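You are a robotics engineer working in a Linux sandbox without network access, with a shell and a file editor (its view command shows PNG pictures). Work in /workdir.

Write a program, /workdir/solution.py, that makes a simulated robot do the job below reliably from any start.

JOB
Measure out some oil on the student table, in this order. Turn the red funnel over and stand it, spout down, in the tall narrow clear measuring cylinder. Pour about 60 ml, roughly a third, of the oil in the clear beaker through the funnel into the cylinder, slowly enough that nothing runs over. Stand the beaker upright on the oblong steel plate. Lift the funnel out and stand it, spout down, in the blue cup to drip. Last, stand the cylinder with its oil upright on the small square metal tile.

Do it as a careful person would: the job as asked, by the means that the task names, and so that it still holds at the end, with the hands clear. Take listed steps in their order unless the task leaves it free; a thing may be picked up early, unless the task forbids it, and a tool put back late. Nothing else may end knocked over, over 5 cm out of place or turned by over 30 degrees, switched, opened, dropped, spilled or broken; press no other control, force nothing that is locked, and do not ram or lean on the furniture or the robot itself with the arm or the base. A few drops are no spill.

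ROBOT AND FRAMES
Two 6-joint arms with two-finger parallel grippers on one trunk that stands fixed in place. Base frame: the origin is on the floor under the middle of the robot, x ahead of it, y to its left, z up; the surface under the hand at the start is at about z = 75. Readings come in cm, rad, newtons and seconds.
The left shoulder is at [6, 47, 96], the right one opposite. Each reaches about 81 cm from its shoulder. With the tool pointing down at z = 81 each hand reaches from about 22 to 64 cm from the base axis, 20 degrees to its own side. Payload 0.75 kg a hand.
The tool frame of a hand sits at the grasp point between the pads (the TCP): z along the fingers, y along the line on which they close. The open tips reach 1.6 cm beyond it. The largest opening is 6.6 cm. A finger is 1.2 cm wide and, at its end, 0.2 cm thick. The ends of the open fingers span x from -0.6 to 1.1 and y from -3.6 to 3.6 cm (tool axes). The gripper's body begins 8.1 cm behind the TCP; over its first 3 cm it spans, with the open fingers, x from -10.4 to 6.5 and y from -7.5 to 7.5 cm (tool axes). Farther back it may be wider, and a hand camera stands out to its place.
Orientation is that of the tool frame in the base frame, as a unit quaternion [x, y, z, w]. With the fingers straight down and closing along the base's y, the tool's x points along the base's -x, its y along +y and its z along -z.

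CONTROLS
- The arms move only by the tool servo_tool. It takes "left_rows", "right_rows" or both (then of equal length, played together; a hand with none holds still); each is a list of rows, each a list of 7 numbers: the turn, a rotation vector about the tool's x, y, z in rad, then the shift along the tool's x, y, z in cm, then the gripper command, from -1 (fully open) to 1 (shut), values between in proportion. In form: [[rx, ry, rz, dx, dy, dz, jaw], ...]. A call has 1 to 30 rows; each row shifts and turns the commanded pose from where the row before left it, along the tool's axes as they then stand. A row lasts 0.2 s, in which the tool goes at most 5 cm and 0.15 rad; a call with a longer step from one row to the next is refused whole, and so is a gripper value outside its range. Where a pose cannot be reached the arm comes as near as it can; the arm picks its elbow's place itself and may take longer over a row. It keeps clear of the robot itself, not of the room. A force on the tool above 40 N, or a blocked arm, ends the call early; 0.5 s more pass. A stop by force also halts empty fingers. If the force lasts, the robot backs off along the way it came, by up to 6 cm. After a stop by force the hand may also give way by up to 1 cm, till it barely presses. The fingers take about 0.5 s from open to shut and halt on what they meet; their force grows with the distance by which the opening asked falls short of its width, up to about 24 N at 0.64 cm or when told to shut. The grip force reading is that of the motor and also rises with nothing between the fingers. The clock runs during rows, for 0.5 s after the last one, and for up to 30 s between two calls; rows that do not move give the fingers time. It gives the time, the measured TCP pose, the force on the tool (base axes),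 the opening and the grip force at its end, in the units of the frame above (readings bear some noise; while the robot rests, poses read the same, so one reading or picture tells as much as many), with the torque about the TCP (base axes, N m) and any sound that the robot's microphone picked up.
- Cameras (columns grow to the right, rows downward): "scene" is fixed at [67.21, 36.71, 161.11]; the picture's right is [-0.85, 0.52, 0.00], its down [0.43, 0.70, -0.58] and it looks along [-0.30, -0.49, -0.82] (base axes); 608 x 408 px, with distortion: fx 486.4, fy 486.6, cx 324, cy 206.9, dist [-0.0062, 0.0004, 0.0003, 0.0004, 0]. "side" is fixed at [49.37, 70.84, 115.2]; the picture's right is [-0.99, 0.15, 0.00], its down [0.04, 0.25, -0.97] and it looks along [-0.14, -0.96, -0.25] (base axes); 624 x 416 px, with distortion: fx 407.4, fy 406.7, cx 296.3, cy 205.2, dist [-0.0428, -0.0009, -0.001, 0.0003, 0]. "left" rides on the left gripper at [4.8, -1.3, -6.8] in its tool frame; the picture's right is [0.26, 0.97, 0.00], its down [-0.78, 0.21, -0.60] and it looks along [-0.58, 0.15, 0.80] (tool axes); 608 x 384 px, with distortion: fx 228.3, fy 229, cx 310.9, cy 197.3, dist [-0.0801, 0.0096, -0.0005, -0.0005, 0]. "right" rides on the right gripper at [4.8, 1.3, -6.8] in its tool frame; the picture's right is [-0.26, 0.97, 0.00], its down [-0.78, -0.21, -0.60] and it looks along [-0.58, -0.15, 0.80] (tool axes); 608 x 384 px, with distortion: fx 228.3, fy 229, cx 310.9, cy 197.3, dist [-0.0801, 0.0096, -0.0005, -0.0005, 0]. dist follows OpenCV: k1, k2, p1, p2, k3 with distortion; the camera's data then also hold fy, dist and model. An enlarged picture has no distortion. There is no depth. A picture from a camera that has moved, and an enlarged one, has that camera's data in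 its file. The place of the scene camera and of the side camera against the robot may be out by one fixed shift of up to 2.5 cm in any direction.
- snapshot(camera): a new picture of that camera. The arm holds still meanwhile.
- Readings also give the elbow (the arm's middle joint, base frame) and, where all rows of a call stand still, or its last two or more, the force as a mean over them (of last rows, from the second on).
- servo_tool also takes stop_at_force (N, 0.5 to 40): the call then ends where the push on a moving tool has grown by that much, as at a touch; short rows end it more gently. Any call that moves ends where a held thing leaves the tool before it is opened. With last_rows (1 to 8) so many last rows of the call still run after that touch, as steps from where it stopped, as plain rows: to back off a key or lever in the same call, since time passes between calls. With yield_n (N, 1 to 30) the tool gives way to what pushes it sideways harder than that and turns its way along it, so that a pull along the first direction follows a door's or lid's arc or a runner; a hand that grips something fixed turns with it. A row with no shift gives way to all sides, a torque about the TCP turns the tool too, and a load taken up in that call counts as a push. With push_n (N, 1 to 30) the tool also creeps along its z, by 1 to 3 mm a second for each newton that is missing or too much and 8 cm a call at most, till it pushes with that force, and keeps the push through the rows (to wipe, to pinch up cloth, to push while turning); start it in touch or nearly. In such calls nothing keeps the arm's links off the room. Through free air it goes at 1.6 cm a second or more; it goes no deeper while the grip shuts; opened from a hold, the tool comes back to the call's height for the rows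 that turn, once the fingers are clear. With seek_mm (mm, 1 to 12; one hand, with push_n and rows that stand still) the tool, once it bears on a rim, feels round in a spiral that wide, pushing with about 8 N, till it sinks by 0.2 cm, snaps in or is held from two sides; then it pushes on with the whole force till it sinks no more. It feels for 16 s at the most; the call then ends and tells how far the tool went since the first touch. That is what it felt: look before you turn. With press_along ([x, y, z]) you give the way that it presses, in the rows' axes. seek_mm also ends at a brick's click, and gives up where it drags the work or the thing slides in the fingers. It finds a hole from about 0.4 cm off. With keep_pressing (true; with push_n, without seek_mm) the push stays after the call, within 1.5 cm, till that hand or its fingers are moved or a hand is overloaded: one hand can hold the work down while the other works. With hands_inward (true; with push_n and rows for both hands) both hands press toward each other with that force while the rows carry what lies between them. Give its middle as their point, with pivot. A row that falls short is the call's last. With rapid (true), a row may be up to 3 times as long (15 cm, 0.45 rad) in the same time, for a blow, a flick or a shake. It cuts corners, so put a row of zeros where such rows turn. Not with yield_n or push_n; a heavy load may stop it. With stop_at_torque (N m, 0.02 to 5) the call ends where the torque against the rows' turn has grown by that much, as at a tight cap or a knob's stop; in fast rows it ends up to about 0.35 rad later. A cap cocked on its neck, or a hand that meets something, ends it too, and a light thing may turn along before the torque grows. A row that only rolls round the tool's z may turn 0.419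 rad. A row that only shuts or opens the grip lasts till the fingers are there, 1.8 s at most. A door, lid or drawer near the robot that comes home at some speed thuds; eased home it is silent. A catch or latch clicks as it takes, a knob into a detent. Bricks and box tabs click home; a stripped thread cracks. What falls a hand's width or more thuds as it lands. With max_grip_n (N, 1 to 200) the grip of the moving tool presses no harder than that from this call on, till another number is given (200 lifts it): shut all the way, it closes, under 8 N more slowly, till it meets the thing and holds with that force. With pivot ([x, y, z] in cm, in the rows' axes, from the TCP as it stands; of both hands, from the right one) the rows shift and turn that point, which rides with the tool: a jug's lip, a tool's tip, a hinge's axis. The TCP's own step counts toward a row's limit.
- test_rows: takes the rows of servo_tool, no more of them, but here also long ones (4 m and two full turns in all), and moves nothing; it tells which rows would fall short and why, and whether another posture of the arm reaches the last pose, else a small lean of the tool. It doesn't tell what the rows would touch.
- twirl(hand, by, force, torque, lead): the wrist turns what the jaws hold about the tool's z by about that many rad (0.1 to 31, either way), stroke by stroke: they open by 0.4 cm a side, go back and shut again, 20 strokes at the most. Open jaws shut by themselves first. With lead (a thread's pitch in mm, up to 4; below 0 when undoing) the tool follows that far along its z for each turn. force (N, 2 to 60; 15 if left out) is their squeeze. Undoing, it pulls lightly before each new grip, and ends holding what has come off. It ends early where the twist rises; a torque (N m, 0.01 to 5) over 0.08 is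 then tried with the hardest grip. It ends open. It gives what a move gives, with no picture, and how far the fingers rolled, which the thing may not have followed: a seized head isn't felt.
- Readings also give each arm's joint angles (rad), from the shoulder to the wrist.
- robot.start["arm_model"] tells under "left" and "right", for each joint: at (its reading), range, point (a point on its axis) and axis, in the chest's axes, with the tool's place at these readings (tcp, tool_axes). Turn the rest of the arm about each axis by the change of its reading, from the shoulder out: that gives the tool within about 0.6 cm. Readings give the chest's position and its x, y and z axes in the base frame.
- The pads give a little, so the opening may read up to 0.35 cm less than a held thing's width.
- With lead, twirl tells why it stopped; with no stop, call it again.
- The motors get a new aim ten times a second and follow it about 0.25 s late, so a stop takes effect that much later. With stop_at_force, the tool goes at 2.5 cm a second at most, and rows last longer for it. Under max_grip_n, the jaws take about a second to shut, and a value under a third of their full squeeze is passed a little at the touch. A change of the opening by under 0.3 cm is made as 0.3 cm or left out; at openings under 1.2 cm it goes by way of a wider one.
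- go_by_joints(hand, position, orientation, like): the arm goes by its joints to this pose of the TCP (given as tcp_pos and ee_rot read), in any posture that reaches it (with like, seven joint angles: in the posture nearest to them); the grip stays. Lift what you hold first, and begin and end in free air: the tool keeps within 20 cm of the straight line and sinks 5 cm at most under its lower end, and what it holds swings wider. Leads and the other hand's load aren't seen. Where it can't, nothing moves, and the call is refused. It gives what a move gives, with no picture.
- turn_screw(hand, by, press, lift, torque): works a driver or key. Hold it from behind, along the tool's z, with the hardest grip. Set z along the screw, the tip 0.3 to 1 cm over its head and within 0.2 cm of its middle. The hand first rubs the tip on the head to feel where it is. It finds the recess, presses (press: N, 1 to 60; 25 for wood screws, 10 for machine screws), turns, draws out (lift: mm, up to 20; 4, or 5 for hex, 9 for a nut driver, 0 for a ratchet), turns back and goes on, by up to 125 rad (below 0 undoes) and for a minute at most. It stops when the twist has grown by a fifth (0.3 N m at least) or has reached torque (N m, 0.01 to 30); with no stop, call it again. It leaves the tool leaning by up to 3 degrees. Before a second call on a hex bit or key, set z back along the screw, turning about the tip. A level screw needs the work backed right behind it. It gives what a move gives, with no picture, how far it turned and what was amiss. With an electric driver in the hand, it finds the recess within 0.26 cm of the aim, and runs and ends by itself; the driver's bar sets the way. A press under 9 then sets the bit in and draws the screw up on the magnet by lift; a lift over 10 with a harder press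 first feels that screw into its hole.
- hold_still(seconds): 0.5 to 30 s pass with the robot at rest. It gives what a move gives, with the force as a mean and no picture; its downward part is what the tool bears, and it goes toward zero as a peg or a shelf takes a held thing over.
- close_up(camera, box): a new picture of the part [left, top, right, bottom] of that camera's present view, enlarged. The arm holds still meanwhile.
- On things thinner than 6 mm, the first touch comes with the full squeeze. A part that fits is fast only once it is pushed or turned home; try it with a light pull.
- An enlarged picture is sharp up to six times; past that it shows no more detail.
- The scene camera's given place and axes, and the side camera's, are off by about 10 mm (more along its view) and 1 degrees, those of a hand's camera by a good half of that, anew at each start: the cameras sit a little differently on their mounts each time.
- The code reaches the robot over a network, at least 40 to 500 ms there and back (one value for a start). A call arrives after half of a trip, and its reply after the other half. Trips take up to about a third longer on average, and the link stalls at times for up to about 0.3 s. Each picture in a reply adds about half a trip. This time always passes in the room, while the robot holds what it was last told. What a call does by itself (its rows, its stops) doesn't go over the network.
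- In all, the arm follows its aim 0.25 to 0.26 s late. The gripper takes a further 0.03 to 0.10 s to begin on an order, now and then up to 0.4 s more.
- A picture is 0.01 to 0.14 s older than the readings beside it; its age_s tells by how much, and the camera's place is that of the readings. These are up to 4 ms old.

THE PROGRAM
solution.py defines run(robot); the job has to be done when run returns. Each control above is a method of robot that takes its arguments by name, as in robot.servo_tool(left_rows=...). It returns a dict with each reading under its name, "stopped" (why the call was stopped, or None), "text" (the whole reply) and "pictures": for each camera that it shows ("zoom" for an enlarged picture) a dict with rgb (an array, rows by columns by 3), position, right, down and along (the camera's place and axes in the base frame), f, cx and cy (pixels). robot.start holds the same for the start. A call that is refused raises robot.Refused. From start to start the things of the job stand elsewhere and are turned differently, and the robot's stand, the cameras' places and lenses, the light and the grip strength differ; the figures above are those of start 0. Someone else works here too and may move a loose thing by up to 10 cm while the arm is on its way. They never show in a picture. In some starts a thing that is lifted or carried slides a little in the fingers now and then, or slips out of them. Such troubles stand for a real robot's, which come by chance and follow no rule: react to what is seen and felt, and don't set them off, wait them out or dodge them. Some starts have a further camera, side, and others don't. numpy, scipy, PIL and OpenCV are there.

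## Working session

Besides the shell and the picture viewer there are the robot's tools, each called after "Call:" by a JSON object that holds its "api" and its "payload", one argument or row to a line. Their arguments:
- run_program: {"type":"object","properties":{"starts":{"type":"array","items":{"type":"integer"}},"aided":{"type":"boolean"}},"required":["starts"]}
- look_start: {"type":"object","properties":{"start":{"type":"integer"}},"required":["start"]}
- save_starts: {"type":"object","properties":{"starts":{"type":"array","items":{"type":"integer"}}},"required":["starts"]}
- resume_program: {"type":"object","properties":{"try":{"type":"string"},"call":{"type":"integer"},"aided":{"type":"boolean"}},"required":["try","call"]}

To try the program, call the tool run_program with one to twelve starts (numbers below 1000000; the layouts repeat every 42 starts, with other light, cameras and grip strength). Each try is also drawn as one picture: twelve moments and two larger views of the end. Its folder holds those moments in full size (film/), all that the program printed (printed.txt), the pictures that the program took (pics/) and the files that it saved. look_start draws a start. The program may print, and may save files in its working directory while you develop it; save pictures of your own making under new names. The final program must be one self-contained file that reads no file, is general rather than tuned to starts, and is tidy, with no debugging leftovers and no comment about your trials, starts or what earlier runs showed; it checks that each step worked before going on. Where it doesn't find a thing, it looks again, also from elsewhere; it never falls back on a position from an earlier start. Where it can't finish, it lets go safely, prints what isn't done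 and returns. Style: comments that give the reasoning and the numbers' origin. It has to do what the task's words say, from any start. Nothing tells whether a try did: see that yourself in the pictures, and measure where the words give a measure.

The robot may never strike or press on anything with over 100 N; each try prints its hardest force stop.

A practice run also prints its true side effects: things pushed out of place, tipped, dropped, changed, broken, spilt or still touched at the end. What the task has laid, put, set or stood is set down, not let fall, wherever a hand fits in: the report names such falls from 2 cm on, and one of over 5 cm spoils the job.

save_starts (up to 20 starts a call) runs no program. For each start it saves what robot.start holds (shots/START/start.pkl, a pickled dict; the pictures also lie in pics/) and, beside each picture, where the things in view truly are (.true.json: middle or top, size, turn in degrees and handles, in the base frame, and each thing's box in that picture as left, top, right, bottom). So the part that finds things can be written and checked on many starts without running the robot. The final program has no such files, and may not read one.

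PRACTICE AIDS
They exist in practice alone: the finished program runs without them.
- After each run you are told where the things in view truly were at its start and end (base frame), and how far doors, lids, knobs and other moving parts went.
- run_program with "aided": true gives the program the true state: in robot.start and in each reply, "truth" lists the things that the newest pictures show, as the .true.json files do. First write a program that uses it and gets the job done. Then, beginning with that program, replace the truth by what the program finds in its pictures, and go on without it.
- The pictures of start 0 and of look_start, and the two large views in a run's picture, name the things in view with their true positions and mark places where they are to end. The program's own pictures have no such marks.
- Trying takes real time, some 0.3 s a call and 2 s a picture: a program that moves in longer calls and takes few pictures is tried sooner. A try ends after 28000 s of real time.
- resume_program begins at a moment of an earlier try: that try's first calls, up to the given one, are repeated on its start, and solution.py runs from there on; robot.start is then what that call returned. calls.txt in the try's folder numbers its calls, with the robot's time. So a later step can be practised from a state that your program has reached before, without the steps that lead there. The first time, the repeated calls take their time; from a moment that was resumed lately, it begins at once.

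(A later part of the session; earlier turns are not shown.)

View /workdir/runs/040_start502/film.png

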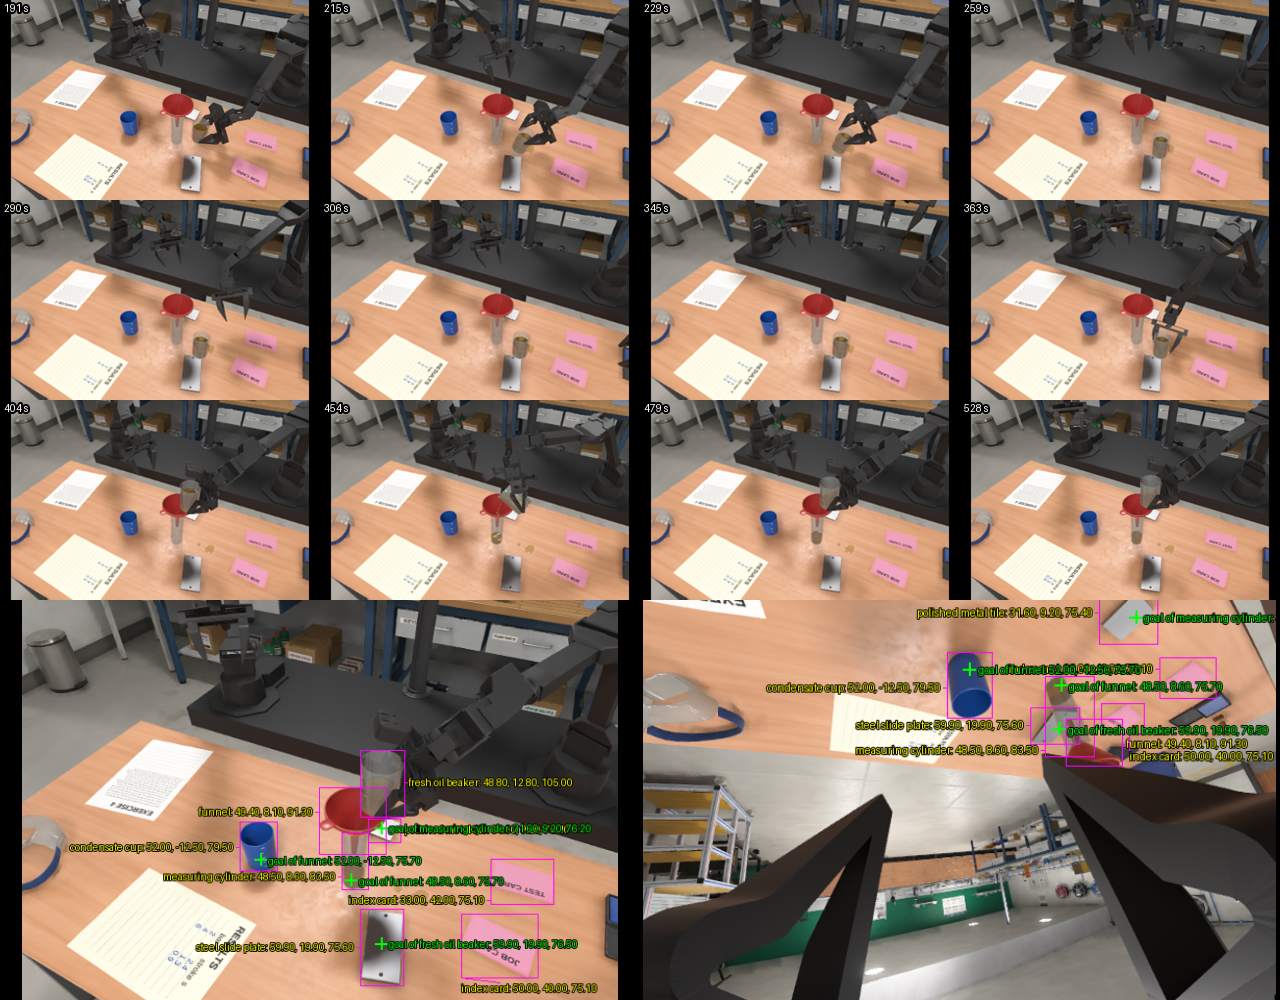

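```bash
cd /workdir; ls; ls src dev; wc -l src/*; cat dev/build.sh
```

```text
dev
pics
runs
shots
solution.py
src
src_015
src_016
src_024
src_025
src_026
src_034
start0
dev:
b1.py
b2.py
bias.py
build.sh
cases.pkl
common.py
crop.py
dbg.py
e1.py
e2.py
e2h.py
e3.py
e4.py
ed.py
f1.py
f2.py
f3.py
fall.py
fing0.py
fing1.py
fr.py
g1.py
g2.py
g3.py
g4.py
h_006_start1.png
h_006_start19.png
h_006_start4.png
herr.pkl
herr.py
herr2.py
inj.py
inj2.py
kin.py
l1.py
levels.pkl
lg.sh
lib.py
lv.pkl
lv.py
lv2.py
lv3.py
lv4.py
lv5.py
m1.txt
m2.py
m3.py
mm.sh
mock.py
mot0.py
o1.txt
o2.txt
o3.txt
pourtest.py
probe1.py
probe2.py
probe3.py
prof.pkl
rep.py
res502.py
rp.py
rp2.py
rp3.py
rp4.py
rp5.py
s1.png
s2.png
sh.py
shape.py
sheet.png
sheet.py
show.py
sol_026.py
sol_031.py
sol_034_dbg.py
survey0.py
t1.py
t2.py
t3.py
t4.py
t5.py
tab.py
tab.txt
tab2.py
vis0.py
z1.py
z2.py
z3.py
z4.py
z5.py
z6.py
z7.py

src:
p1_geometry.py
p2_arm.py
p3_shapes.py
p4_vision.py
p5_plan.py
p6_job.py
p7_job.py
   151 src/p1_geometry.py
   142 src/p2_arm.py
   200 src/p3_shapes.py
   514 src/p4_vision.py
   290 src/p5_plan.py
   293 src/p6_job.py
   486 src/p7_job.py
  2076 total
cd /workdir/src; cat p[0-9]*.py > /workdir/dev/lib.py; cd /workdir/dev; cat lib.py "$@" > /workdir/solution.py
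```

```bash
cd /workdir; cat src/p1_geometry.py src/p2_arm.py
```

```text
"""Measures out 60 ml of oil through a funnel, and puts beaker, funnel and cylinder in their places.

The arms' readings are degrees off and there is no sense of touch, so everything goes by the two
hand cameras.  Known outlines are fitted to their pictures, and one filter learns from the fits
where the things are, how they sit in the fingers and how far the arms are off.  One hand works
while the other watches it.  Each step is checked by eye; after a trouble the table is looked over
anew, and the job goes on from how things stand then.
"""

import collections
import contextlib
import functools
import itertools

import cv2
import numpy as np
from scipy.sparse.csgraph import dijkstra
from scipy.spatial.transform import Rotation


class Trouble(Exception):
    """A step cannot be done as things stand."""


# ---------------------------------------------------------------------------
# Poses and arm kinematics.  Lengths are in cm, angles in rad.  A pose is a
# 4 x 4 matrix, and all helpers also take stacks of them.
# ---------------------------------------------------------------------------

X, Y, Z = 0, 1, 2
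UP = np.array([0.0, 0.0, 1.0])


def shift(x=0.0, y=0.0, z=0.0):
    x, y, z = np.broadcast_arrays(x, y, z)
    T = np.tile(np.eye(4), x.shape + (1, 1))
    T[..., 0, 3], T[..., 1, 3], T[..., 2, 3] = x, y, z
    return T


def at(point):
    return shift(*np.moveaxis(np.asarray(point, float), -1, 0))


def turn(axis, angle):
    T = np.tile(np.eye(4), np.shape(angle) + (1, 1))
    i, j = (axis + 1) % 3, (axis + 2) % 3
    T[..., i, i] = T[..., j, j] = np.cos(angle)
    T[..., j, i] = np.sin(angle)
    T[..., i, j] = -np.sin(angle)
    return T


def invert(T):
    out = np.zeros_like(T)
    out[..., :3, :3] = np.swapaxes(T[..., :3, :3], -1, -2)
    out[..., :3, 3] = -(out[..., :3, :3] @ T[..., :3, 3:])[..., 0]
    out[..., 3, 3] = 1
    return out


def apply(T, points):
    return points @ np.swapaxes(T[..., :3, :3], -1, -2) + T[..., None, :3, 3]


def to_pose(v):
    """Pose from six numbers: a shift and a rotation vector."""
    v = np.asarray(v, float)
    T = at(v[..., :3])
    T[..., :3, :3] = Rotation.from_rotvec(v[..., 3:].reshape(-1, 3)).as_matrix().reshape(v.shape[:-1] + (3, 3))
    return T


def to_six(T):
    spin = Rotation.from_matrix(T[..., :3, :3].reshape(-1, 3, 3)).as_rotvec()
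    return np.concatenate([T[..., :3, 3], spin.reshape(T.shape[:-2] + (3,))], -1)


def length(v):
    return np.sqrt(np.sum(np.square(v), -1))


def unit(v):
    return v / np.maximum(length(v), 1e-9)[..., None]


def wrap(angle):
    return (angle + np.pi) % (2 * np.pi) - np.pi


def bearing(v):
    return np.arctan2(v[..., 1], v[..., 0])


def in_parts(function, stack, size=60):
    """Applies the function to a long stack a part at a time, to save memory."""
    return np.concatenate([function(part) for part in np.array_split(stack, 1 + len(stack) // size)])


def aim(heading, dip):
    """Tool axes with the fingers along that heading, dipping that much, closing level, camera below."""
    return turn(Z, heading) @ turn(Y, np.pi / 2 + np.asarray(dip))


# Link lengths and joint ranges as in robot.start["arm_model"]; the upper arm has a 6 cm crank.
HANDS = ("left", "right")
OTHER = {"left": "right", "right": "left"}
SIDE = {"left": 1, "right": -1}
SHOULDER = {hand: np.array([6.0, 47.0 * SIDE[hand], 96.0]) for hand in HANDS}
UPPER_ARM, FOREARM, HAND_LENGTH, CRANK = 30.594, 30.0, 19.97, np.arctan2(6, 30)
# The ranges less about 0.13, the room that calibration and sag need.  The wrist bend stops at
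# 1.85, since near its upper end the hand meets the forearm.
JOINT_LOW = np.array([-2.9, -1.6, 0.4, -2.92, -1.70, -2.92])
JOINT_HIGH = np.array([2.9, 1.16, 2.95, 2.92, 1.85, 2.92])
# The straighter the elbow, the larger the force that the joints' friction is taken for.  Under
# about 0.75 it can pass the 40 N at which the arm stops, so postures keep over this where they can.
EASY_ELBOW = 0.95


def links(hand, q):
    """Poses of the elbow, the wrist and the tool for the six joint angles q."""
    q = np.moveaxis(np.asarray(q, float), -1, 0)
    sign = -SIDE[hand]
    elbow = at(SHOULDER[hand]) @ turn(Z, sign * q[0]) @ turn(Y, q[1] + CRANK) @ shift(z=UPPER_ARM)
    wrist = elbow @ turn(Y, q[2] - CRANK) @ shift(z=FOREARM) @ turn(Z, sign * q[3])
    return elbow, wrist, wrist @ turn(Y, q[4]) @ turn(Z, sign * q[5]) @ shift(z=HAND_LENGTH)


def forward(hand, q):
    return links(hand, q)[2]


def inverse(hand, T, bend):
    """Elbow-up joint angles for the tool pose T with the wrist bent to the side bend (+1 or -1); NaN if too far."""
    sign = -SIDE[hand]
    wrist = T[..., :3, 3] - HAND_LENGTH * T[..., :3, 2] - SHOULDER[hand]
    cos = (length(wrist) ** 2 - UPPER_ARM ** 2 - FOREARM ** 2) / (2 * UPPER_ARM * FOREARM)
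    elbow = np.arccos(np.clip(cos, -1, 1))
    lean = (np.arctan2(length(wrist[..., :2]), wrist[..., 2])
            - np.arctan2(FOREARM * np.sin(elbow), UPPER_ARM + FOREARM * np.cos(elbow)))
    W = invert(turn(Z, bearing(wrist)) @ turn(Y, lean + elbow)) @ T
    q = np.stack([sign * bearing(wrist), lean - CRANK, elbow + CRANK,
                  sign * np.arctan2(bend * W[..., 1, 2], bend * W[..., 0, 2]),
                  bend * np.arccos(np.clip(W[..., 2, 2], -1, 1)),
                  sign * np.arctan2(bend * W[..., 2, 1], -bend * W[..., 2, 0])], -1)
    return np.where((np.abs(cos) < 1)[..., None], q, np.nan)


def joint_room(q):
    """How far the worst joint is from the end of its range; negative outside it or out of reach."""
    return np.nan_to_num(np.minimum(q - JOINT_LOW, JOINT_HIGH - q).min(-1), nan=-1.0)


# ---------------------------------------------------------------------------
# Driving an arm
# ---------------------------------------------------------------------------

FULL_OPENING = 6.6
# The soft joints stay behind their command by a part that grows with the weight they bear and by
# a part from friction, against the way they last moved.  Both were fitted to commanded less
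# measured angles (rad; the load is in units of 30 cm of lever on the forearm's weight).
SAG = np.array([0.0, 0.011, 0.007, 0.017, 0.010, 0.0])
FRICTION = np.array([0.0035, 0.007, 0.008, 0.004, 0.0045, 0.004])
FRICTION_PER_LOAD = np.array([0.0, 0.0065, 0.001, 0.0, 0.0, 0.0])
# Joint travel in one 0.2 s row at full pace; with it the tool stays under 5 cm and 0.15 rad a row.
ROW_TRAVEL = np.array([0.06, 0.06, 0.07, 0.12, 0.12, 0.14])


def weight_load(hand, q):
    """The slope of the arm's potential energy along each joint.

    The weights are rough shares; the hand's acts 12 cm beyond the wrist and 1 cm away from the camera's side.
    """
    def energy(q):
        elbow, wrist, tool = links(hand, q)
        return (0.6 * elbow[..., 2, 3] + wrist[..., 2, 3] + 12 * tool[..., 2, 2] - tool[..., 2, 0]) / 30
    return (energy(q[..., None, :] + 1e-4 * np.eye(6)) - energy(q)[..., None]) / 1e-4


class Arm:
    """Makes one arm follow paths given in joint readings.

    Both arms share the latest readings, since a soft arm creeps by up to 1 cm while the other works.
    """

    def __init__(self, robot, hand, readings):
        self.robot, self.hand, self.readings = robot, hand, readings
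        self.goal = self.q              # where the readings should be
        self.command = self.q           # what the motors are told for that
        self.play = np.zeros(6)         # the side of its friction band each joint is on, -1 to 1
        self.trim = np.zeros(6)         # what the lag model misses at present, as with a load
        self.jaw = -1.0

    @property
    def q(self):
        return np.delete(np.array(self.readings[self.hand + "_joint angles"], float), 2)  # the third is a dummy

    @property
    def opening(self):
        return self.readings[self.hand + "_gripper_width"]

    def jump(self, q):
        """Goes to q by the robot's own joint move, which also makes the commanded pose known."""
        command = q + SAG * weight_load(self.hand, q)
        T = forward(self.hand, command)
        self.readings.update(self.robot.go_by_joints(
            hand=self.hand, position=T[:3, 3].tolist(), like=np.insert(command, 2, 0.0).tolist(),
            orientation=Rotation.from_matrix(T[:3, :3]).as_quat().tolist()))
        self.command, self.goal = command, self.q
        self.play, self.trim = np.zeros(6), np.zeros(6)

    def halt(self, reason):
        """Ends a move that went wrong.  Rows are steps from the commanded pose, so that is set anew."""
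        self.jump(self.q)
        raise Trouble(f"the {self.hand} arm {reason}")

    def send(self, commands, jaw):
        """Plays joint commands as rows, with these jaw values."""
        commands = np.column_stack([np.vstack([self.command, commands]), np.append(self.jaw, jaw + 0 * commands[:, 0])])
        while True:
            poses = forward(self.hand, commands[:, :6])
            steps = to_six(invert(poses[:-1]) @ poses[1:])
            long = np.flatnonzero((length(steps[:, :3]) > 4.9) | (length(steps[:, 3:]) > 0.147))
            if not len(long):
                break
            commands = np.insert(commands, long + 1, (commands[long] + commands[long + 1]) / 2, 0)
        rows = np.column_stack([steps[:, 3:], steps[:, :3], commands[1:, 6]])
        for part in np.array_split(np.arange(len(rows)), np.ceil(len(rows) / 30)):
            reply = self.robot.servo_tool(**{self.hand + "_rows": rows[part].tolist()})
            self.readings.update(reply)
            self.command, self.jaw = commands[part[-1] + 1, :6], rows[part[-1], 6]
            if reply["stopped"]:
                self.halt(f"was stopped ({reply['stopped']})")
            # With the wrist straight its two rolls can stand in for each other, so they count less there.
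            roll = min(abs(self.command[4]) / 0.8, 1.0)
            behind = np.abs((self.q - self.command) * [1, 1, 1, roll, 1, roll]).max()
            if "out of reach" in reply["text"] or behind > 0.2:
                self.halt("fell short")

    def follow(self, path, pace=1.0, check=None):
        """Moves through the joint angles in path, from rest to rest; pace 1 is about 20 cm/s at the most.

        With a check it goes about 8 cm at a time, and calls the check after each stretch.
        """
        path = np.vstack([self.goal, path])
        moves = to_six(invert(forward(self.hand, path[:-1])) @ forward(self.hand, path[1:]))
        rows = np.max([np.abs(np.diff(path, axis=0) / ROW_TRAVEL).max(1),
                       length(moves[:, :3]) / 4.0, length(moves[:, 3:]) / 0.12], axis=0)
        clock = np.concatenate([[0], np.cumsum(rows + 1e-9)]) / pace
        calls = int(np.ceil(max(clock[-1] / 17, rows.sum() / 2 if check else 0)))
        # The robot rests between calls.  It should not do so with a straight wrist, where it may lose the way.
        ticks = np.linspace(0, clock[-1], 10 * calls + 1)
        bent = np.append(ticks[[0, -1]], ticks[np.abs(np.interp(ticks, clock, path[:, 4])) > 0.15])
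        rests = np.unique(bent[np.abs(bent - ticks[::10, None]).argmin(1)])
        for begin, end in zip(rests, rests[1:]):
            # Each call eases in and out, which takes 1.5 times the rows.
            share = np.linspace(0, 1, int(np.ceil(1.5 * (end - begin))) + 2)[1:]
            times = begin + (end - begin) * share ** 2 * (3 - 2 * share)
            goals = np.column_stack([np.interp(times, clock, joint) for joint in path.T])
            commands = []
            for goal, load in zip(goals, weight_load(self.hand, goals)):
                # A joint that turns back has crossed its band after 0.004 rad; one that stands keeps its side.
                self.play = np.clip(self.play + (goal - self.goal) / 0.002, -1, 1)
                self.goal = goal
                friction = FRICTION + FRICTION_PER_LOAD * np.abs(load)
                commands.append(goal + SAG * load + friction * self.play + self.trim)
            self.send(np.array(commands), self.jaw)
            if self.miss() > 3:  # in free air it stays under 1.7
                self.halt("is held back")
            if check:
                check()

    def miss(self):
        """How far the tool rests from its goal, in cm; 0.1 rad counts as 1 cm."""
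        error = to_six(invert(forward(self.hand, self.q)) @ forward(self.hand, self.goal))
        return length(error[:3]) + 10 * length(error[3:])

    def settle(self, within=0.2):
        """Trims away what is left of the lag.  Only for free air: against a contact it would press."""
        for _ in range(3):
            if self.miss() < within:
                return
            goal, error = self.goal, self.goal - self.q
            # Joints that fell short need more trim; those that overshot also cross their band.
            self.trim = np.clip(self.trim + 0.8 * error, -0.04, 0.04)
            self.goal = goal - np.where(np.abs(error) > 0.002, error, 0)
            self.follow(goal[None], 0.3)

    def grip(self, opening, rows):
        """Brings the fingers to that opening over so many rows; 0 shuts them on what they meet."""
        jaws = np.linspace(self.jaw, 1 - 2 * opening / FULL_OPENING, rows + 1)[1:]
        jaws = np.concatenate([jaws, jaws[-1:], jaws[-1:]])
        self.send(np.tile(self.command, (len(jaws), 1)), jaws)
```

```bash
cd /workdir; cat src/p3_shapes.py src/p5_plan.py
```

```text
# ---------------------------------------------------------------------------
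# The things and the robot as shapes.  Sizes were measured on enlarged pictures.
# A thing's origin is the middle of its foot (the funnel's: of its mouth), z along its axis.
# ---------------------------------------------------------------------------

TABLE = 75.0
# Round things as (height, radius) along their axis.
PROFILE = {
    "funnel": np.array([[0.0, 5.73], [0.63, 5.68], [7.25, 0.8], [12.45, 0.57]]),
    "cylinder": np.array([[0.0, 2.33], [17.0, 2.57]]),
    "beaker": np.array([[0.0, 2.95], [9.0, 3.28]]),
    "cup": np.array([[0.0, 3.25], [9.0, 3.52]]),
}
# Flat things as half length, half width and thickness.
SLAB = {"plate": (7.0, 3.5, 1.2), "tile": (3.2, 3.2, 0.9)}
THINGS = (*PROFILE, *SLAB)
GLASSES = ("cylinder", "beaker")
WALL, FLOOR = 0.15, 0.25  # thickness of the glass
# The funnel comes to rest where its cone is as wide as the vessel's inner rim: its mouth is then this high.
FUNNEL_REST = {"cylinder": 22.05, "cup": 12.85}
TAB_MIDDLE = 6.8  # the funnel's 2 x 2 cm tab lies in the plane of its mouth

# Each kind of outline is an edge in one mix of red, green and blue, higher inside the thing.  The
# "red" and "grey" mixes are zero on the orange wood, lit or shaded, so shadows make no edges in them.
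MIXES = {"red": (1.0, -1.4, 0.0), "blue": (-0.6, 0.0, 0.6), "grey": (-1.0, 0.0, 1.7), "black": (-0.15, -0.15, -0.15)}
# Glass and oil draw whatever lies behind them toward a colour, as measured across their edges.
# With it goes the weight of hue against lightness: glass mostly pales the wood, oil darkens it.
HAZES = {"glass": ((112, 110, 106), 1.5), "oil": ((108, 92, 62), 0.3)}
TINTS = (*MIXES, *HAZES)
TINT = {name: index for index, name in enumerate(TINTS)}


def radius(name, height):
    return np.interp(height, *PROFILE[name].T)


def ring(r, z, angles):
    """Points on a circle about the axis, with their tangents."""
    cos, sin = np.cos(angles), np.sin(angles)
    return np.stack([r * cos, r * sin, z + 0 * cos], -1), np.stack([-sin, cos, 0 * cos], -1)


def frustum_outline(low, high, eye, counts, tint):
    """The outline of a cut cone seen from eye, with so many points on its low rim, each flank and its high rim.

    Gives points, directions (the inside lies to their right in the picture), tints and whether
    each point is on the outline.
    """
    (z0, r0), (z1, r1) = low, high
    toward = bearing(eye)[..., None]
    graze = ((r0 + (r1 - r0) * (eye[..., 2] - z0) / (z1 - z0)) / np.maximum(length(eye[..., :2]), 1e-6))[..., None]
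    parts = []
    for side in (1, -1):
        angle = toward + side * np.arccos(np.clip(graze, -1, 1))
        a, b = ring(r0, z0, angle)[0], ring(r1, z1, angle)[0]
        points = a + ((np.arange(counts[1]) + 0.5) / max(counts[1], 1))[:, None] * (b - a)
        parts.append((points, -side * unit(b - a) + 0 * points, (np.abs(graze) < 1) & (points[..., 0] < np.inf)))
    for z, r, count, outward in ((z0, r0, counts[0], -1), (z1, r1, counts[2], 1)):
        angles = 2 * np.pi * (np.arange(count) + 0.5) / max(count, 1)
        points, tangents = ring(r, z, toward + angles)
        end_seen = (eye[..., 2:] - z) * outward > 0
        parts.append((points, tangents * np.where(end_seen, -outward, outward)[..., None],
                      (np.cos(angles) > graze) != end_seen))
    points, directions, shown = (np.concatenate(p, eye.ndim - 1) for p in zip(*parts))
    return points, directions, np.full(shown.shape, TINT[tint]), shown


def polyline_outline(corners, counts, eye, tint):
    """Outline points along straight edges, for the same use as frustum_outline."""
    points, directions = [], []
    for a, b, count in zip(corners[:-1], corners[1:], counts):
        points.append(a + ((np.arange(count) + 1) / (count + 1))[:, None] * (b - a))
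        directions.append(np.tile(unit(b - a), (count, 1)))
    points, directions = np.vstack(points), np.vstack(directions)
    shape = eye.shape[:-1] + points.shape
    return (np.broadcast_to(points, shape), np.broadcast_to(directions, shape),
            np.full(shape[:-1], TINT[tint]), np.ones(shape[:-1], bool))


def finger_outline(opening, eye):
    """The edges of both V-shaped fingers that their own camera sees, in the tool frame."""
    parts = []
    for side in (1, -1):
        y = opening / 2
        corners = np.array([[-1.88, y + 0.44, -2.9], [-0.29, y, 1.6], [0.66, y, 1.6],
                            [0.67, y + 0.25, 1.6], [1.40, y + 1.71, -1.9]]) * [1, side, 1]
        parts.append(polyline_outline(corners[::side], [16, 4, 0, 16][::side], eye, "black"))
    return parts


def outline(name, eye, fill=0.0, density=1.0):
    """The outline of a thing seen from eye (in the thing's frame); fill is the height of its oil."""
    def counts(*numbers):
        return [int(np.ceil(n * density)) for n in numbers]

    if name == "fingers":
        parts = finger_outline(fill, eye)
    elif name in SLAB:
        a, b, top = SLAB[name]
        # The edges are rounded, so the top face seems to end a little below the top.
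        corners = np.array([[a, b, 0], [a, -b, 0], [-a, -b, 0], [-a, b, 0], [a, b, 0]]) + (top - 0.13) * UP
        parts = [polyline_outline(corners, counts(10, 16 if a > b else 10) * 2, eye, "grey")]
    elif name == "funnel":
        mouth, band, neck, tip = PROFILE[name]
        parts = [frustum_outline(mouth, band, eye, counts(44, 0, 44), "red"),
                 frustum_outline(band, neck, eye, counts(0, 12, 0), "red"),
                 frustum_outline(neck, tip, eye, counts(0, 8, 6), "red")]
    elif name == "cup":
        parts = [frustum_outline(*PROFILE[name], eye, counts(28, 12, 28), "blue")]
    else:
        # Low down it is the inside of a glass that shows most clearly.
        bottom, level = ((z, radius(name, z) - WALL) for z in (FLOOR, fill))
        rim = PROFILE[name][-1]
        parts = [frustum_outline(bottom, rim, eye, counts(24, 20, 24), "glass")] if fill < 1 else [
            frustum_outline(bottom, level, eye, counts(28, 2 * fill, 20), "oil"),
            frustum_outline((fill, radius(name, fill)), rim, eye, counts(0, rim[0] - fill, 20), "glass")]
    return tuple(np.concatenate(p, eye.ndim - 1) for p in zip(*parts))


def gripper_spheres(opening):
    """Spheres (x, y, z, radius) that cover a hand, in its tool frame; the first ten are the fingers.

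    They follow the gripper's stated sizes and the fingers' outline in the pictures.
    """
    y = opening / 2
    finger = np.array([[0.15, y + 0.15, 1.2, 0.55], [0.1, y + 0.55, 0.0, 0.95], [-0.1, y + 1.1, -2.0, 1.5],
                       [-0.25, y + 1.7, -4.5, 2.2], [0.0, y + 2.0, -7.0, 2.5]])
    rail = [[0.0, y, -10.0, 2.5] for y in (-5.5, -1.8, 1.8, 5.5)]
    rest = [[4.6, -1.3, -8.5, 2.1], [4.6, 1.3, -8.5, 2.1], [-8.0, 0.0, -11.5, 3.3], [-4.0, 0.0, -11.5, 3.3],
            [0.0, 0.0, -13.5, 3.7], [0.0, 0.0, -17.0, 3.7]]
    return np.vstack([finger, finger * [1, -1, 1, 1], rail, rest])


def moved_spheres(T, spheres):
    centres = apply(T, spheres[:, :3])
    return np.concatenate([centres, np.broadcast_to(spheres[:, 3:], centres.shape[:-1] + (1,))], -1)


def arm_spheres(hand, q, opening):
    """Spheres that cover the hand, the forearm and the upper arm, in the base frame."""
    elbow, wrist, tool = links(hand, q)
    forearm = np.array([[0, 0, -z, 3.8] for z in np.linspace(0, FOREARM, 7)])
    upper = np.array([[0, 0, -z, 5.0] for z in np.linspace(6, UPPER_ARM, 4)])
    return np.concatenate([moved_spheres(tool, gripper_spheres(opening)), moved_spheres(wrist, forearm),
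                           moved_spheres(elbow, upper)], -2)


def distance_to(name, points):
    """About how far points (in the thing's frame) lie outside it, as if it were solid."""
    if name in SLAB:
        a, b, top = SLAB[name]
        out = np.abs(points - top / 2 * UP) - [a, b, top / 2]
        return length(np.maximum(out, 0)) + np.minimum(out.max(-1), 0)
    z, profile = points[..., 2], PROFILE[name]
    side = length(points[..., :2]) - radius(name, z)
    if name == "funnel":
        side = side * 0.81  # the cosine of the cone's 36 degrees
    end = np.maximum(-z, z - profile[-1, 0])
    return np.hypot(np.maximum(side, 0), np.maximum(end, 0)) + np.minimum(np.maximum(side, end), 0)


def behind_fingers(eye, points, opening):
    """Whether a hand's own fingers, two wedges that widen backward, hide points from its camera (tool frame)."""
    rays = points - eye
    steps = np.minimum(np.linspace(3, 13, 41), length(rays)[..., None])
    x, y, z = np.moveaxis(eye + unit(rays)[..., None, :] * steps[..., None], -1, 0)
    back, out = 1.6 - z, np.abs(y) - opening / 2
    return ((back > -0.15) & (x > -0.45 - 0.354 * back) & (x < 0.85 + 0.22 * back)
            & (out > -0.12 + 0.097 * back) & (out < 0.45 + 0.5 * back)).any(-1)


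def behind_spheres(points, eyes, spheres):
    """Whether spheres hide each of the points from each of the eyes."""
    rays, centres = eyes[..., None, :] - points, spheres[:, :3] - points[:, None]
    along = np.einsum("...pi,psi->...ps", unit(rays), centres)
    nearest = np.clip(along, 0, length(rays)[..., None])
    return (np.sum(centres ** 2, -1) - 2 * along * nearest + nearest ** 2 < spheres[:, 3] ** 2).any(-1)


def gap_between(a, b):
    """The least distance between the spheres b and each set of spheres in the stack a."""
    squares = np.sum(a[..., :3] ** 2, -1)[..., None] + np.sum(b[:, :3] ** 2, -1) - 2 * a[..., :3] @ b[:, :3].T
    return (np.sqrt(np.maximum(squares, 0)) - a[..., 3:] - b[:, 3]).min((-1, -2))


LEVELS = np.arange(FLOOR, 9.0, 0.02)  # oil heights up to the beaker's rim


def volumes(name):
    """The millilitres in an upright vessel at each of LEVELS."""
    return 0.02 * np.cumsum(np.pi * (radius(name, LEVELS) - WALL) ** 2)


def beaker_holds(tilt):
    """The millilitres that stay in the beaker at this tilt: each slice keeps a segment of its circle."""
    r = radius("beaker", LEVELS) - WALL
    cut = np.arccos(np.clip((r[-1] - (9.0 - LEVELS) / np.tan(np.maximum(tilt, 1e-3))[..., None]) / r, -1, 1))
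    return 0.02 * np.sum(r ** 2 * (cut - np.sin(cut) * np.cos(cut)), -1)


# ---------------------------------------------------------------------------
# Planning.  Joint angles here are the true ones: readings plus the offsets found.
# ---------------------------------------------------------------------------

HEADINGS = turn(Z, np.radians(np.arange(0, 360, 12)))
# The arms stand on a platform whose front edge and top are at about this x and z.
PLATFORM = (18.0, 83.5)
# Under this bend the wrist is near its singular posture, where small tool moves swing it round.
LEAST_BEND = 0.28
# How much a joint's travel counts in the length of a way.
JOINT_WEIGHT = np.array([1.0, 1.0, 0.8, 0.4, 0.5, 0.25])


class Grips:
    """The ways to hold a round thing from one side: tool poses in its frame, and how much each is disliked.

    opening is that of the fingers as they come, widths what they may read once shut, and level the
    last part of their way in, which is level instead of along the fingers.
    """

    def __init__(self, poses, penalties, opening, widths, level=0.0):
        self.poses, self.penalties = np.array(poses), np.array(penalties)
        self.opening, self.widths, self.level = opening, widths, level

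    def backed(self, T, distance):
        """The tool pose that far out of the grip T."""
        level = min(distance, self.level)
        return at(-level * unit(T[..., :3, 2] * [1, 1, 0])) @ T @ shift(z=level - distance)


def side_grips(heights, dips, best_dip, short=0.0, **sizes):
    """Grips from the side with the fingers sloping down."""
    pairs = list(itertools.product(heights, dips))
    return Grips([shift(z=height) @ aim(0.0, dip) @ shift(z=-short) for height, dip in pairs],
                 [2 * abs(dip - best_dip) for _, dip in pairs], **sizes)


def rim_grips(slants, **sizes):
    """Grips that pinch the funnel's wall just inside the rim, one finger in and one out."""
    # Pinched there, the wall lies 30.5 degrees off the axis.  A slant in its plane gives more reach.
    wall = shift(5.47, 0, 0.6) @ turn(Y, -np.radians(30.5)) @ turn(Z, np.pi / 2)
    pairs = list(itertools.product(slants, (0, np.pi)))
    return Grips([wall @ turn(Y, slant) @ shift(z=0.4) @ turn(Z, flip) for slant, flip in pairs],
                 [4 * slant ** 2 for slant, _ in pairs], **sizes)


# Heights and widths follow from PROFILE, the widths with room for the pads' give and a slanted hold.
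BY_SPOUT = side_grips([10.0], [0.25, 0.4, 0.55, 0.7, 0.85], 0.45, 0.5, opening=4.0, widths=(0.7, 2.4))
BY_RIM = rim_grips([-0.95, -0.7, -0.35, 0.0, 0.35, 0.7, 0.95], opening=2.6, widths=(0.1, 1.2))
# The beaker's top is as wide as the open hand and would wedge in it, so it is held near its foot.
BY_FOOT = side_grips([2.7], [0.5, 0.6, 0.7, 0.8], 0.5, opening=FULL_OPENING, widths=(5.6, 6.55), level=3.0)
BY_WAIST = side_grips([9.0, 12.0], [0.15, 0.3, 0.45, 0.6, 0.75], 0.4, opening=FULL_OPENING, widths=(4.0, 5.5))


def release_pose(grips, grip):
    """Where the open fingers draw back from.  If the beaker has slid in them, they first go to its foot again."""
    if grips is not BY_FOOT:
        return grip
    dip, ahead = np.arcsin(-grip[..., 2, 2]), unit(grip[..., :3, 2] * [1, 1, 0])
    too_far = np.maximum(np.sum(grip[..., :3, 3] * ahead, -1, keepdims=True), 0)  # the palm would meet the rim
    too_high = np.maximum(grip[..., 2:3, 3] - 2.7, 0)
    return at(-too_far * ahead - too_high * UP) @ grip @ turn(Y, np.clip(dip, 0.5, 0.8) - dip)


def surface_spheres(name):
    """Points (as spheres of no size) over the outside of a round thing, about 2 cm apart."""
    top = PROFILE[name][-1, 0]
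    rings = [ring(radius(name, z), z, np.linspace(0, 2 * np.pi, 4 + int(2 * radius(name, z)), endpoint=False))[0]
             for z in np.linspace(0, top, 2 + int(top / 3))]
    return np.pad(np.vstack(rings), ((0, 0), (0, 1)))


def raised(T, height):
    return shift(z=height) @ T


def travel(a, b):
    return length((a - b) * JOINT_WEIGHT)


class Planner:
    """Judges postures of one arm among the things as they are now known, and finds ways between them."""

    def __init__(self, world, hand, readings, openings, rng):
        self.world, self.hand, self.rng = world, hand, rng
        self.foot = world.foot(hand)
        self.opening = openings[hand]
        self.start = readings + world.offsets(hand)
        self.things = {name: world.pose(name) for name in world.anchor if world.holder.get(name) != hand}
        self.load = None
        for name, holder in world.holder.items():
            if holder == hand:
                self.load = name, world.in_hand(name)
        other = OTHER[hand]
        self.other_arm = arm_spheres(other, world.q[other] + world.offsets(other), openings[other])
        self.other_arm[:, :3] += world.foot(other)

    def joints(self, T, bend):
        return inverse(self.hand, at(-self.foot) @ T, bend)

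    def tool(self, q):
        return at(self.foot) @ forward(self.hand, q)

    def spheres(self, q, opening):
        spheres = arm_spheres(self.hand, q, opening)
        spheres[..., :3] += self.foot
        return spheres

    def gap_to_things(self, spheres, names):
        gap = np.full(spheres.shape[:-2], 99.0)
        for name in names:
            points = apply(invert(self.things[name]), spheres[..., :3])
            distance = distance_to(name, points)
            if name == "funnel":
                tabs = ring(TAB_MIDDLE, 0.0, self.world.tab_places()[::2])[0]
                distance = np.minimum(distance, length(points[..., None, :] - tabs).min(-1) - 0.8)
            if name in self.world.lost and name in PROFILE:
                # It may have been moved by 10 cm any way, so all that room is shunned, up to the tallest thing.
                aside = length(spheres[..., :2] - self.things[name][:2, 3])
                distance = np.minimum(distance, np.maximum(aside - 14, spheres[..., 2] - TABLE - 19))
            gap = np.minimum(gap, (distance - spheres[..., 3]).min(-1))
        return gap

    def gap(self, q, opening=None, load=None, target=None, support=(), arms=True):
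        """The least distance from arm and load to anything else, for a stack of postures.

        The fingers may touch the target, and the load may touch its supports.
        """
        spheres = self.spheres(q, self.opening if opening is None else opening)
        others = [name for name in self.things if name != target and (load is None or name != load[0])]
        gap = self.gap_to_things(spheres, others)
        if target in self.things:
            gap = np.minimum(gap, self.gap_to_things(spheres[..., 10:, :], [target]) + 1.0)
        if load is not None:
            carried = moved_spheres(self.tool(q) @ load[1], surface_spheres(load[0]))
            gap = np.minimum(gap, self.gap_to_things(carried, [name for name in others if name not in support]))
            if not support:
                gap = np.minimum(gap, carried[..., 2].min(-1) - TABLE)
            spheres = np.concatenate([carried + [0, 0, 1.5 * bool(support), 0], spheres], -2)
        moving = spheres[..., :-4, :]  # the upper arm is always over the platform
        x, z, r = moving[..., 0], moving[..., 2], moving[..., 3]
        platform = np.hypot(np.maximum(x - PLATFORM[0], 0), np.maximum(z - PLATFORM[1], 0))
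        gap = np.minimum(gap, (np.minimum(z - TABLE, platform) - r).min(-1))
        if arms:
            gap = np.minimum(gap, gap_between(spheres, self.other_arm) - 1.0)
        return gap

    def rate(self, poses, **options):
        """Rates short runs of tool poses (..., steps, 4, 4) for both wrist bends; the options are those of gap.

        Gives merits (2, ...), minus infinity for what cannot be done, and joint angles (2, ..., steps, 6).
        """
        q = np.array([self.joints(poses, bend) for bend in (1, -1)])
        room = np.minimum(joint_room(q), np.nan_to_num(np.abs(q[..., 4])) - LEAST_BEND).min(-1)
        smooth = np.nan_to_num(np.abs(np.diff(q, axis=-2))).max((-1, -2)) < 1.2
        good = (room > 0) & smooth
        merit = np.full(room.shape, -np.inf)
        if good.any():
            gap = in_parts(lambda runs: self.gap(runs, arms=False, **options).min(-1), q[good])
            # Room to spare counts up to 4 cm and 0.25 rad; a rolled-over forearm is less stiff and sure.
            merit[good] = (np.where(gap > 0.4, 3 * np.log(np.clip(gap, 0.4, 4) / 4), -np.inf)
                           + 8 * np.minimum(room[good] - 0.25, 0) - 0.3 * np.abs(q[good][..., 3]).max(-1)
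                           - 30 * np.maximum(EASY_ELBOW - q[good][..., 2].min(-1), 0) ** 2)
        return merit, q

    def line(self, T):
        """Joint angles that take the tool straight to T."""
        begin = self.tool(self.start)
        step = to_six(invert(begin) @ T)
        count = 2 + int(max(length(step[:3]) / 0.7, length(step[3:]) / 0.04))
        return self.along(begin @ to_pose(np.linspace(0, 1, count)[1:, None] * step))

    def along(self, poses):
        path = self.joints(poses, np.sign(self.start[4]))
        # Corrections may use up a little of the room that the plan left.
        if joint_room(path).min() < -0.05 or np.abs(np.diff(np.vstack([self.start, path]), axis=0)).max() > 0.5:
            raise Trouble(f"the {self.hand} arm cannot go straight there")
        return path

    def vias(self, ends, count=700):
        """Postures to go by between two others: behind and above each end, and at random around and above both."""
        tools, rng = self.tool(ends), self.rng
        exits = np.array([raised(T @ shift(z=-back), up)
                          for T in tools for back in (0, 4, 9) for up in (0.1, 4, 9, 16, 24)])
        share = np.clip(rng.uniform(-0.2, 1.2, count), 0, 1)
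        end = share.round().astype(int)
        swing = wrap(np.diff(bearing(tools[:, :3, 1])))
        poses = turn(Z, (share - end) * swing + rng.normal(0, 0.3, count)) @ tools[end]
        begin, finish = tools[:, :3, 3]
        places = begin + share[:, None] * (finish - begin) + rng.uniform(0, 24, (count, 1)) * UP
        poses[:, :3, 3] = places + rng.normal(0, 1, (count, 3)) * rng.uniform(0, 10, (count, 1))
        blends = ends[0] + share[:, None] * (ends[1] - ends[0]) + rng.normal(0, 0.25, (count, 6)) - [0, 0.3, 0, 0, 0, 0]
        vias = np.vstack([self.joints(exits, np.repeat(np.sign(ends[:, 4]), len(exits) // 2)),
                          rng.permutation(np.vstack([self.joints(poses, 1), self.joints(poses, -1), blends]))])
        return vias[(joint_room(vias) > 0) & (vias[:, 2] > min(EASY_ELBOW, *ends[:, 2]) - 0.1)]

    def way(self, goal, hints=np.zeros((0, 6)), arms=True):
        """A free way to the posture goal, straight in the joints between via postures; hints are such postures."""
        ends = np.array([self.start, goal])
        places, end_gaps = self.tool(ends)[:, :3, 3], self.gap(ends, load=self.load, arms=arms)

        def leaning(q):
            return np.arccos((self.tool(q) @ self.load[1])[..., 2, 2].clip(-1, 1))

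        def upright(q):
            if self.load is None or self.load[0] not in GLASSES:
                return np.ones(q.shape[:-1], bool)
            return leaning(q) < max(leaning(ends).max() + 0.05, 0.2)  # 0.2 raises the oil by 0.6 cm on one side

        def free(q):
            # 3 cm from everything, except close to the two ends, which may be nearer than that.
            away = length(self.tool(q)[:, None, :3, 3] - places)
            needed = np.minimum((end_gaps - 0.3 + 0.15 * away).min(1), 3.0)
            return upright(q) & (self.gap(q, load=self.load, arms=arms) > needed)

        def clear_between(a, b):
            return free(np.linspace(a, b, 3 + int(travel(a, b) / 0.025))).all()

        if clear_between(*ends):
            return self.past_singularity(ends)
        vias = np.vstack([hints, self.vias(ends)])
        nodes = np.vstack([ends, vias[in_parts(free, vias)][:220]])
        # Long legs cost more than their length, since they are the ones that turn out blocked.
        costs = (travel(nodes[:, None], nodes) + 0.1) ** 1.3
        costs[~in_parts(upright, (nodes[:, None] + nodes) / 2)] = np.inf
        checked = set()
        for _ in range(1500):
            distances, before = dijkstra(costs, indices=1, return_predecessors=True)
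            if np.isinf(distances[0]):
                break
            chain = [0]
            while chain[-1] != 1:
                chain.append(before[chain[-1]])
            for a, b in zip(chain, chain[1:]):
                if (a, b) not in checked and not clear_between(nodes[a], nodes[b]):
                    costs[a, b] = costs[b, a] = np.inf
                    break
                checked.add((a, b))
            else:
                return self.past_singularity(nodes[chain])
        raise Trouble(f"no free way for the {self.hand} arm")

    @staticmethod
    def past_singularity(corners):
        """Fills in a way; where the wrist is straight the forearm's roll waits, so the robot cannot mistake it."""
        path = np.vstack([np.linspace(a, b, 60)[1:] for a, b in zip(corners, corners[1:])])
        steps = np.diff(np.vstack([corners[0], path]), axis=0)
        owed = 0.0
        for q, step in zip(path[:-1], steps):
            paid = -step[3] if abs(q[4]) < 0.12 else np.clip(owed, -0.03, 0.03)
            owed -= paid
            q[3] -= owed
            q[5] += owed  # the hand's own roll stands in for it meanwhile
        return np.clip(path, JOINT_LOW - 0.08, JOINT_HIGH + 0.08)

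    def lookouts(self, points, busy, dips):
        """Postures from which this hand's camera sees the points past the other arm, and their merits.

        busy holds spheres for the other arm's coming postures; dips bounds how steeply to look down.
        """
        mount = self.world.mounts[self.hand]
        # The part of the picture that the fingers leave free lies 12 to 24 degrees off the tool's axis.
        heading, dip, distance, off = np.array(list(itertools.product(
            np.radians(np.arange(0, 360, 15)), np.linspace(*dips, 3), (26, 34, 44, 56), (0.21, 0.42)))).T
        eyes = points.mean(0) - distance[:, None] * aim(heading, dip)[:, :3, 2]
        poses = at(eyes) @ aim(heading, dip + off) @ at(-mount[:3, 3])
        q = np.vstack([self.joints(poses, 1), self.joints(poses, -1)])
        q = q[(joint_room(q) > 0) & (q[:, 2] > EASY_ELBOW) & (np.abs(q[:, 3]) < 2.0) & (np.abs(q[:, 4]) > 0.15)]
        solids = [name for name in PROFILE if name in self.things
                  and distance_to(name, apply(invert(self.things[name]), points)).min() > 0.1]

        def merits(q):
            tools, spheres = self.tool(q), self.spheres(q, FULL_OPENING)
            eyes, local = (tools @ mount)[:, :3, 3], apply(invert(tools), points)
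            image = apply(invert(mount), local)
            # The picture spans slopes of about 1.3 to each side and 0.85 up and down.
            seen = np.all(np.abs(image[..., :2]) < [1.1, 0.72] * image[..., 2:], -1)
            seen &= ~behind_fingers(mount[:3, 3], local, FULL_OPENING - 0.6) & ~behind_spheres(points, eyes, busy)
            sight = points[:, None] + unit(eyes[:, None] - points)[:, :, None] * np.arange(2.0, 26.0, 1.5)[:, None]
            for name in solids:
                seen &= distance_to(name, apply(invert(self.things[name]), sight)).min(2) > 0.3
            apart, lowest = gap_between(spheres, busy), (spheres[..., 2] - spheres[..., 3])[:, :-4].min(1)
            merit = (14 * seen.mean(1) - 0.06 * length(eyes - points.mean(0)) - 0.5 * travel(q, self.start)
                     + 0.3 * np.minimum(apart, 14) + 0.3 * np.minimum(lowest, 96))  # over even the tallest thing
            # The hand keeps away from the other arm, the things and the trunk.
            safe = (apart > 5) & (self.gap(q, FULL_OPENING) > 4) & (tools[:, 0, 3] > PLATFORM[0])
            return np.where(safe, merit, -np.inf)
        return q, in_parts(merits, q)
```

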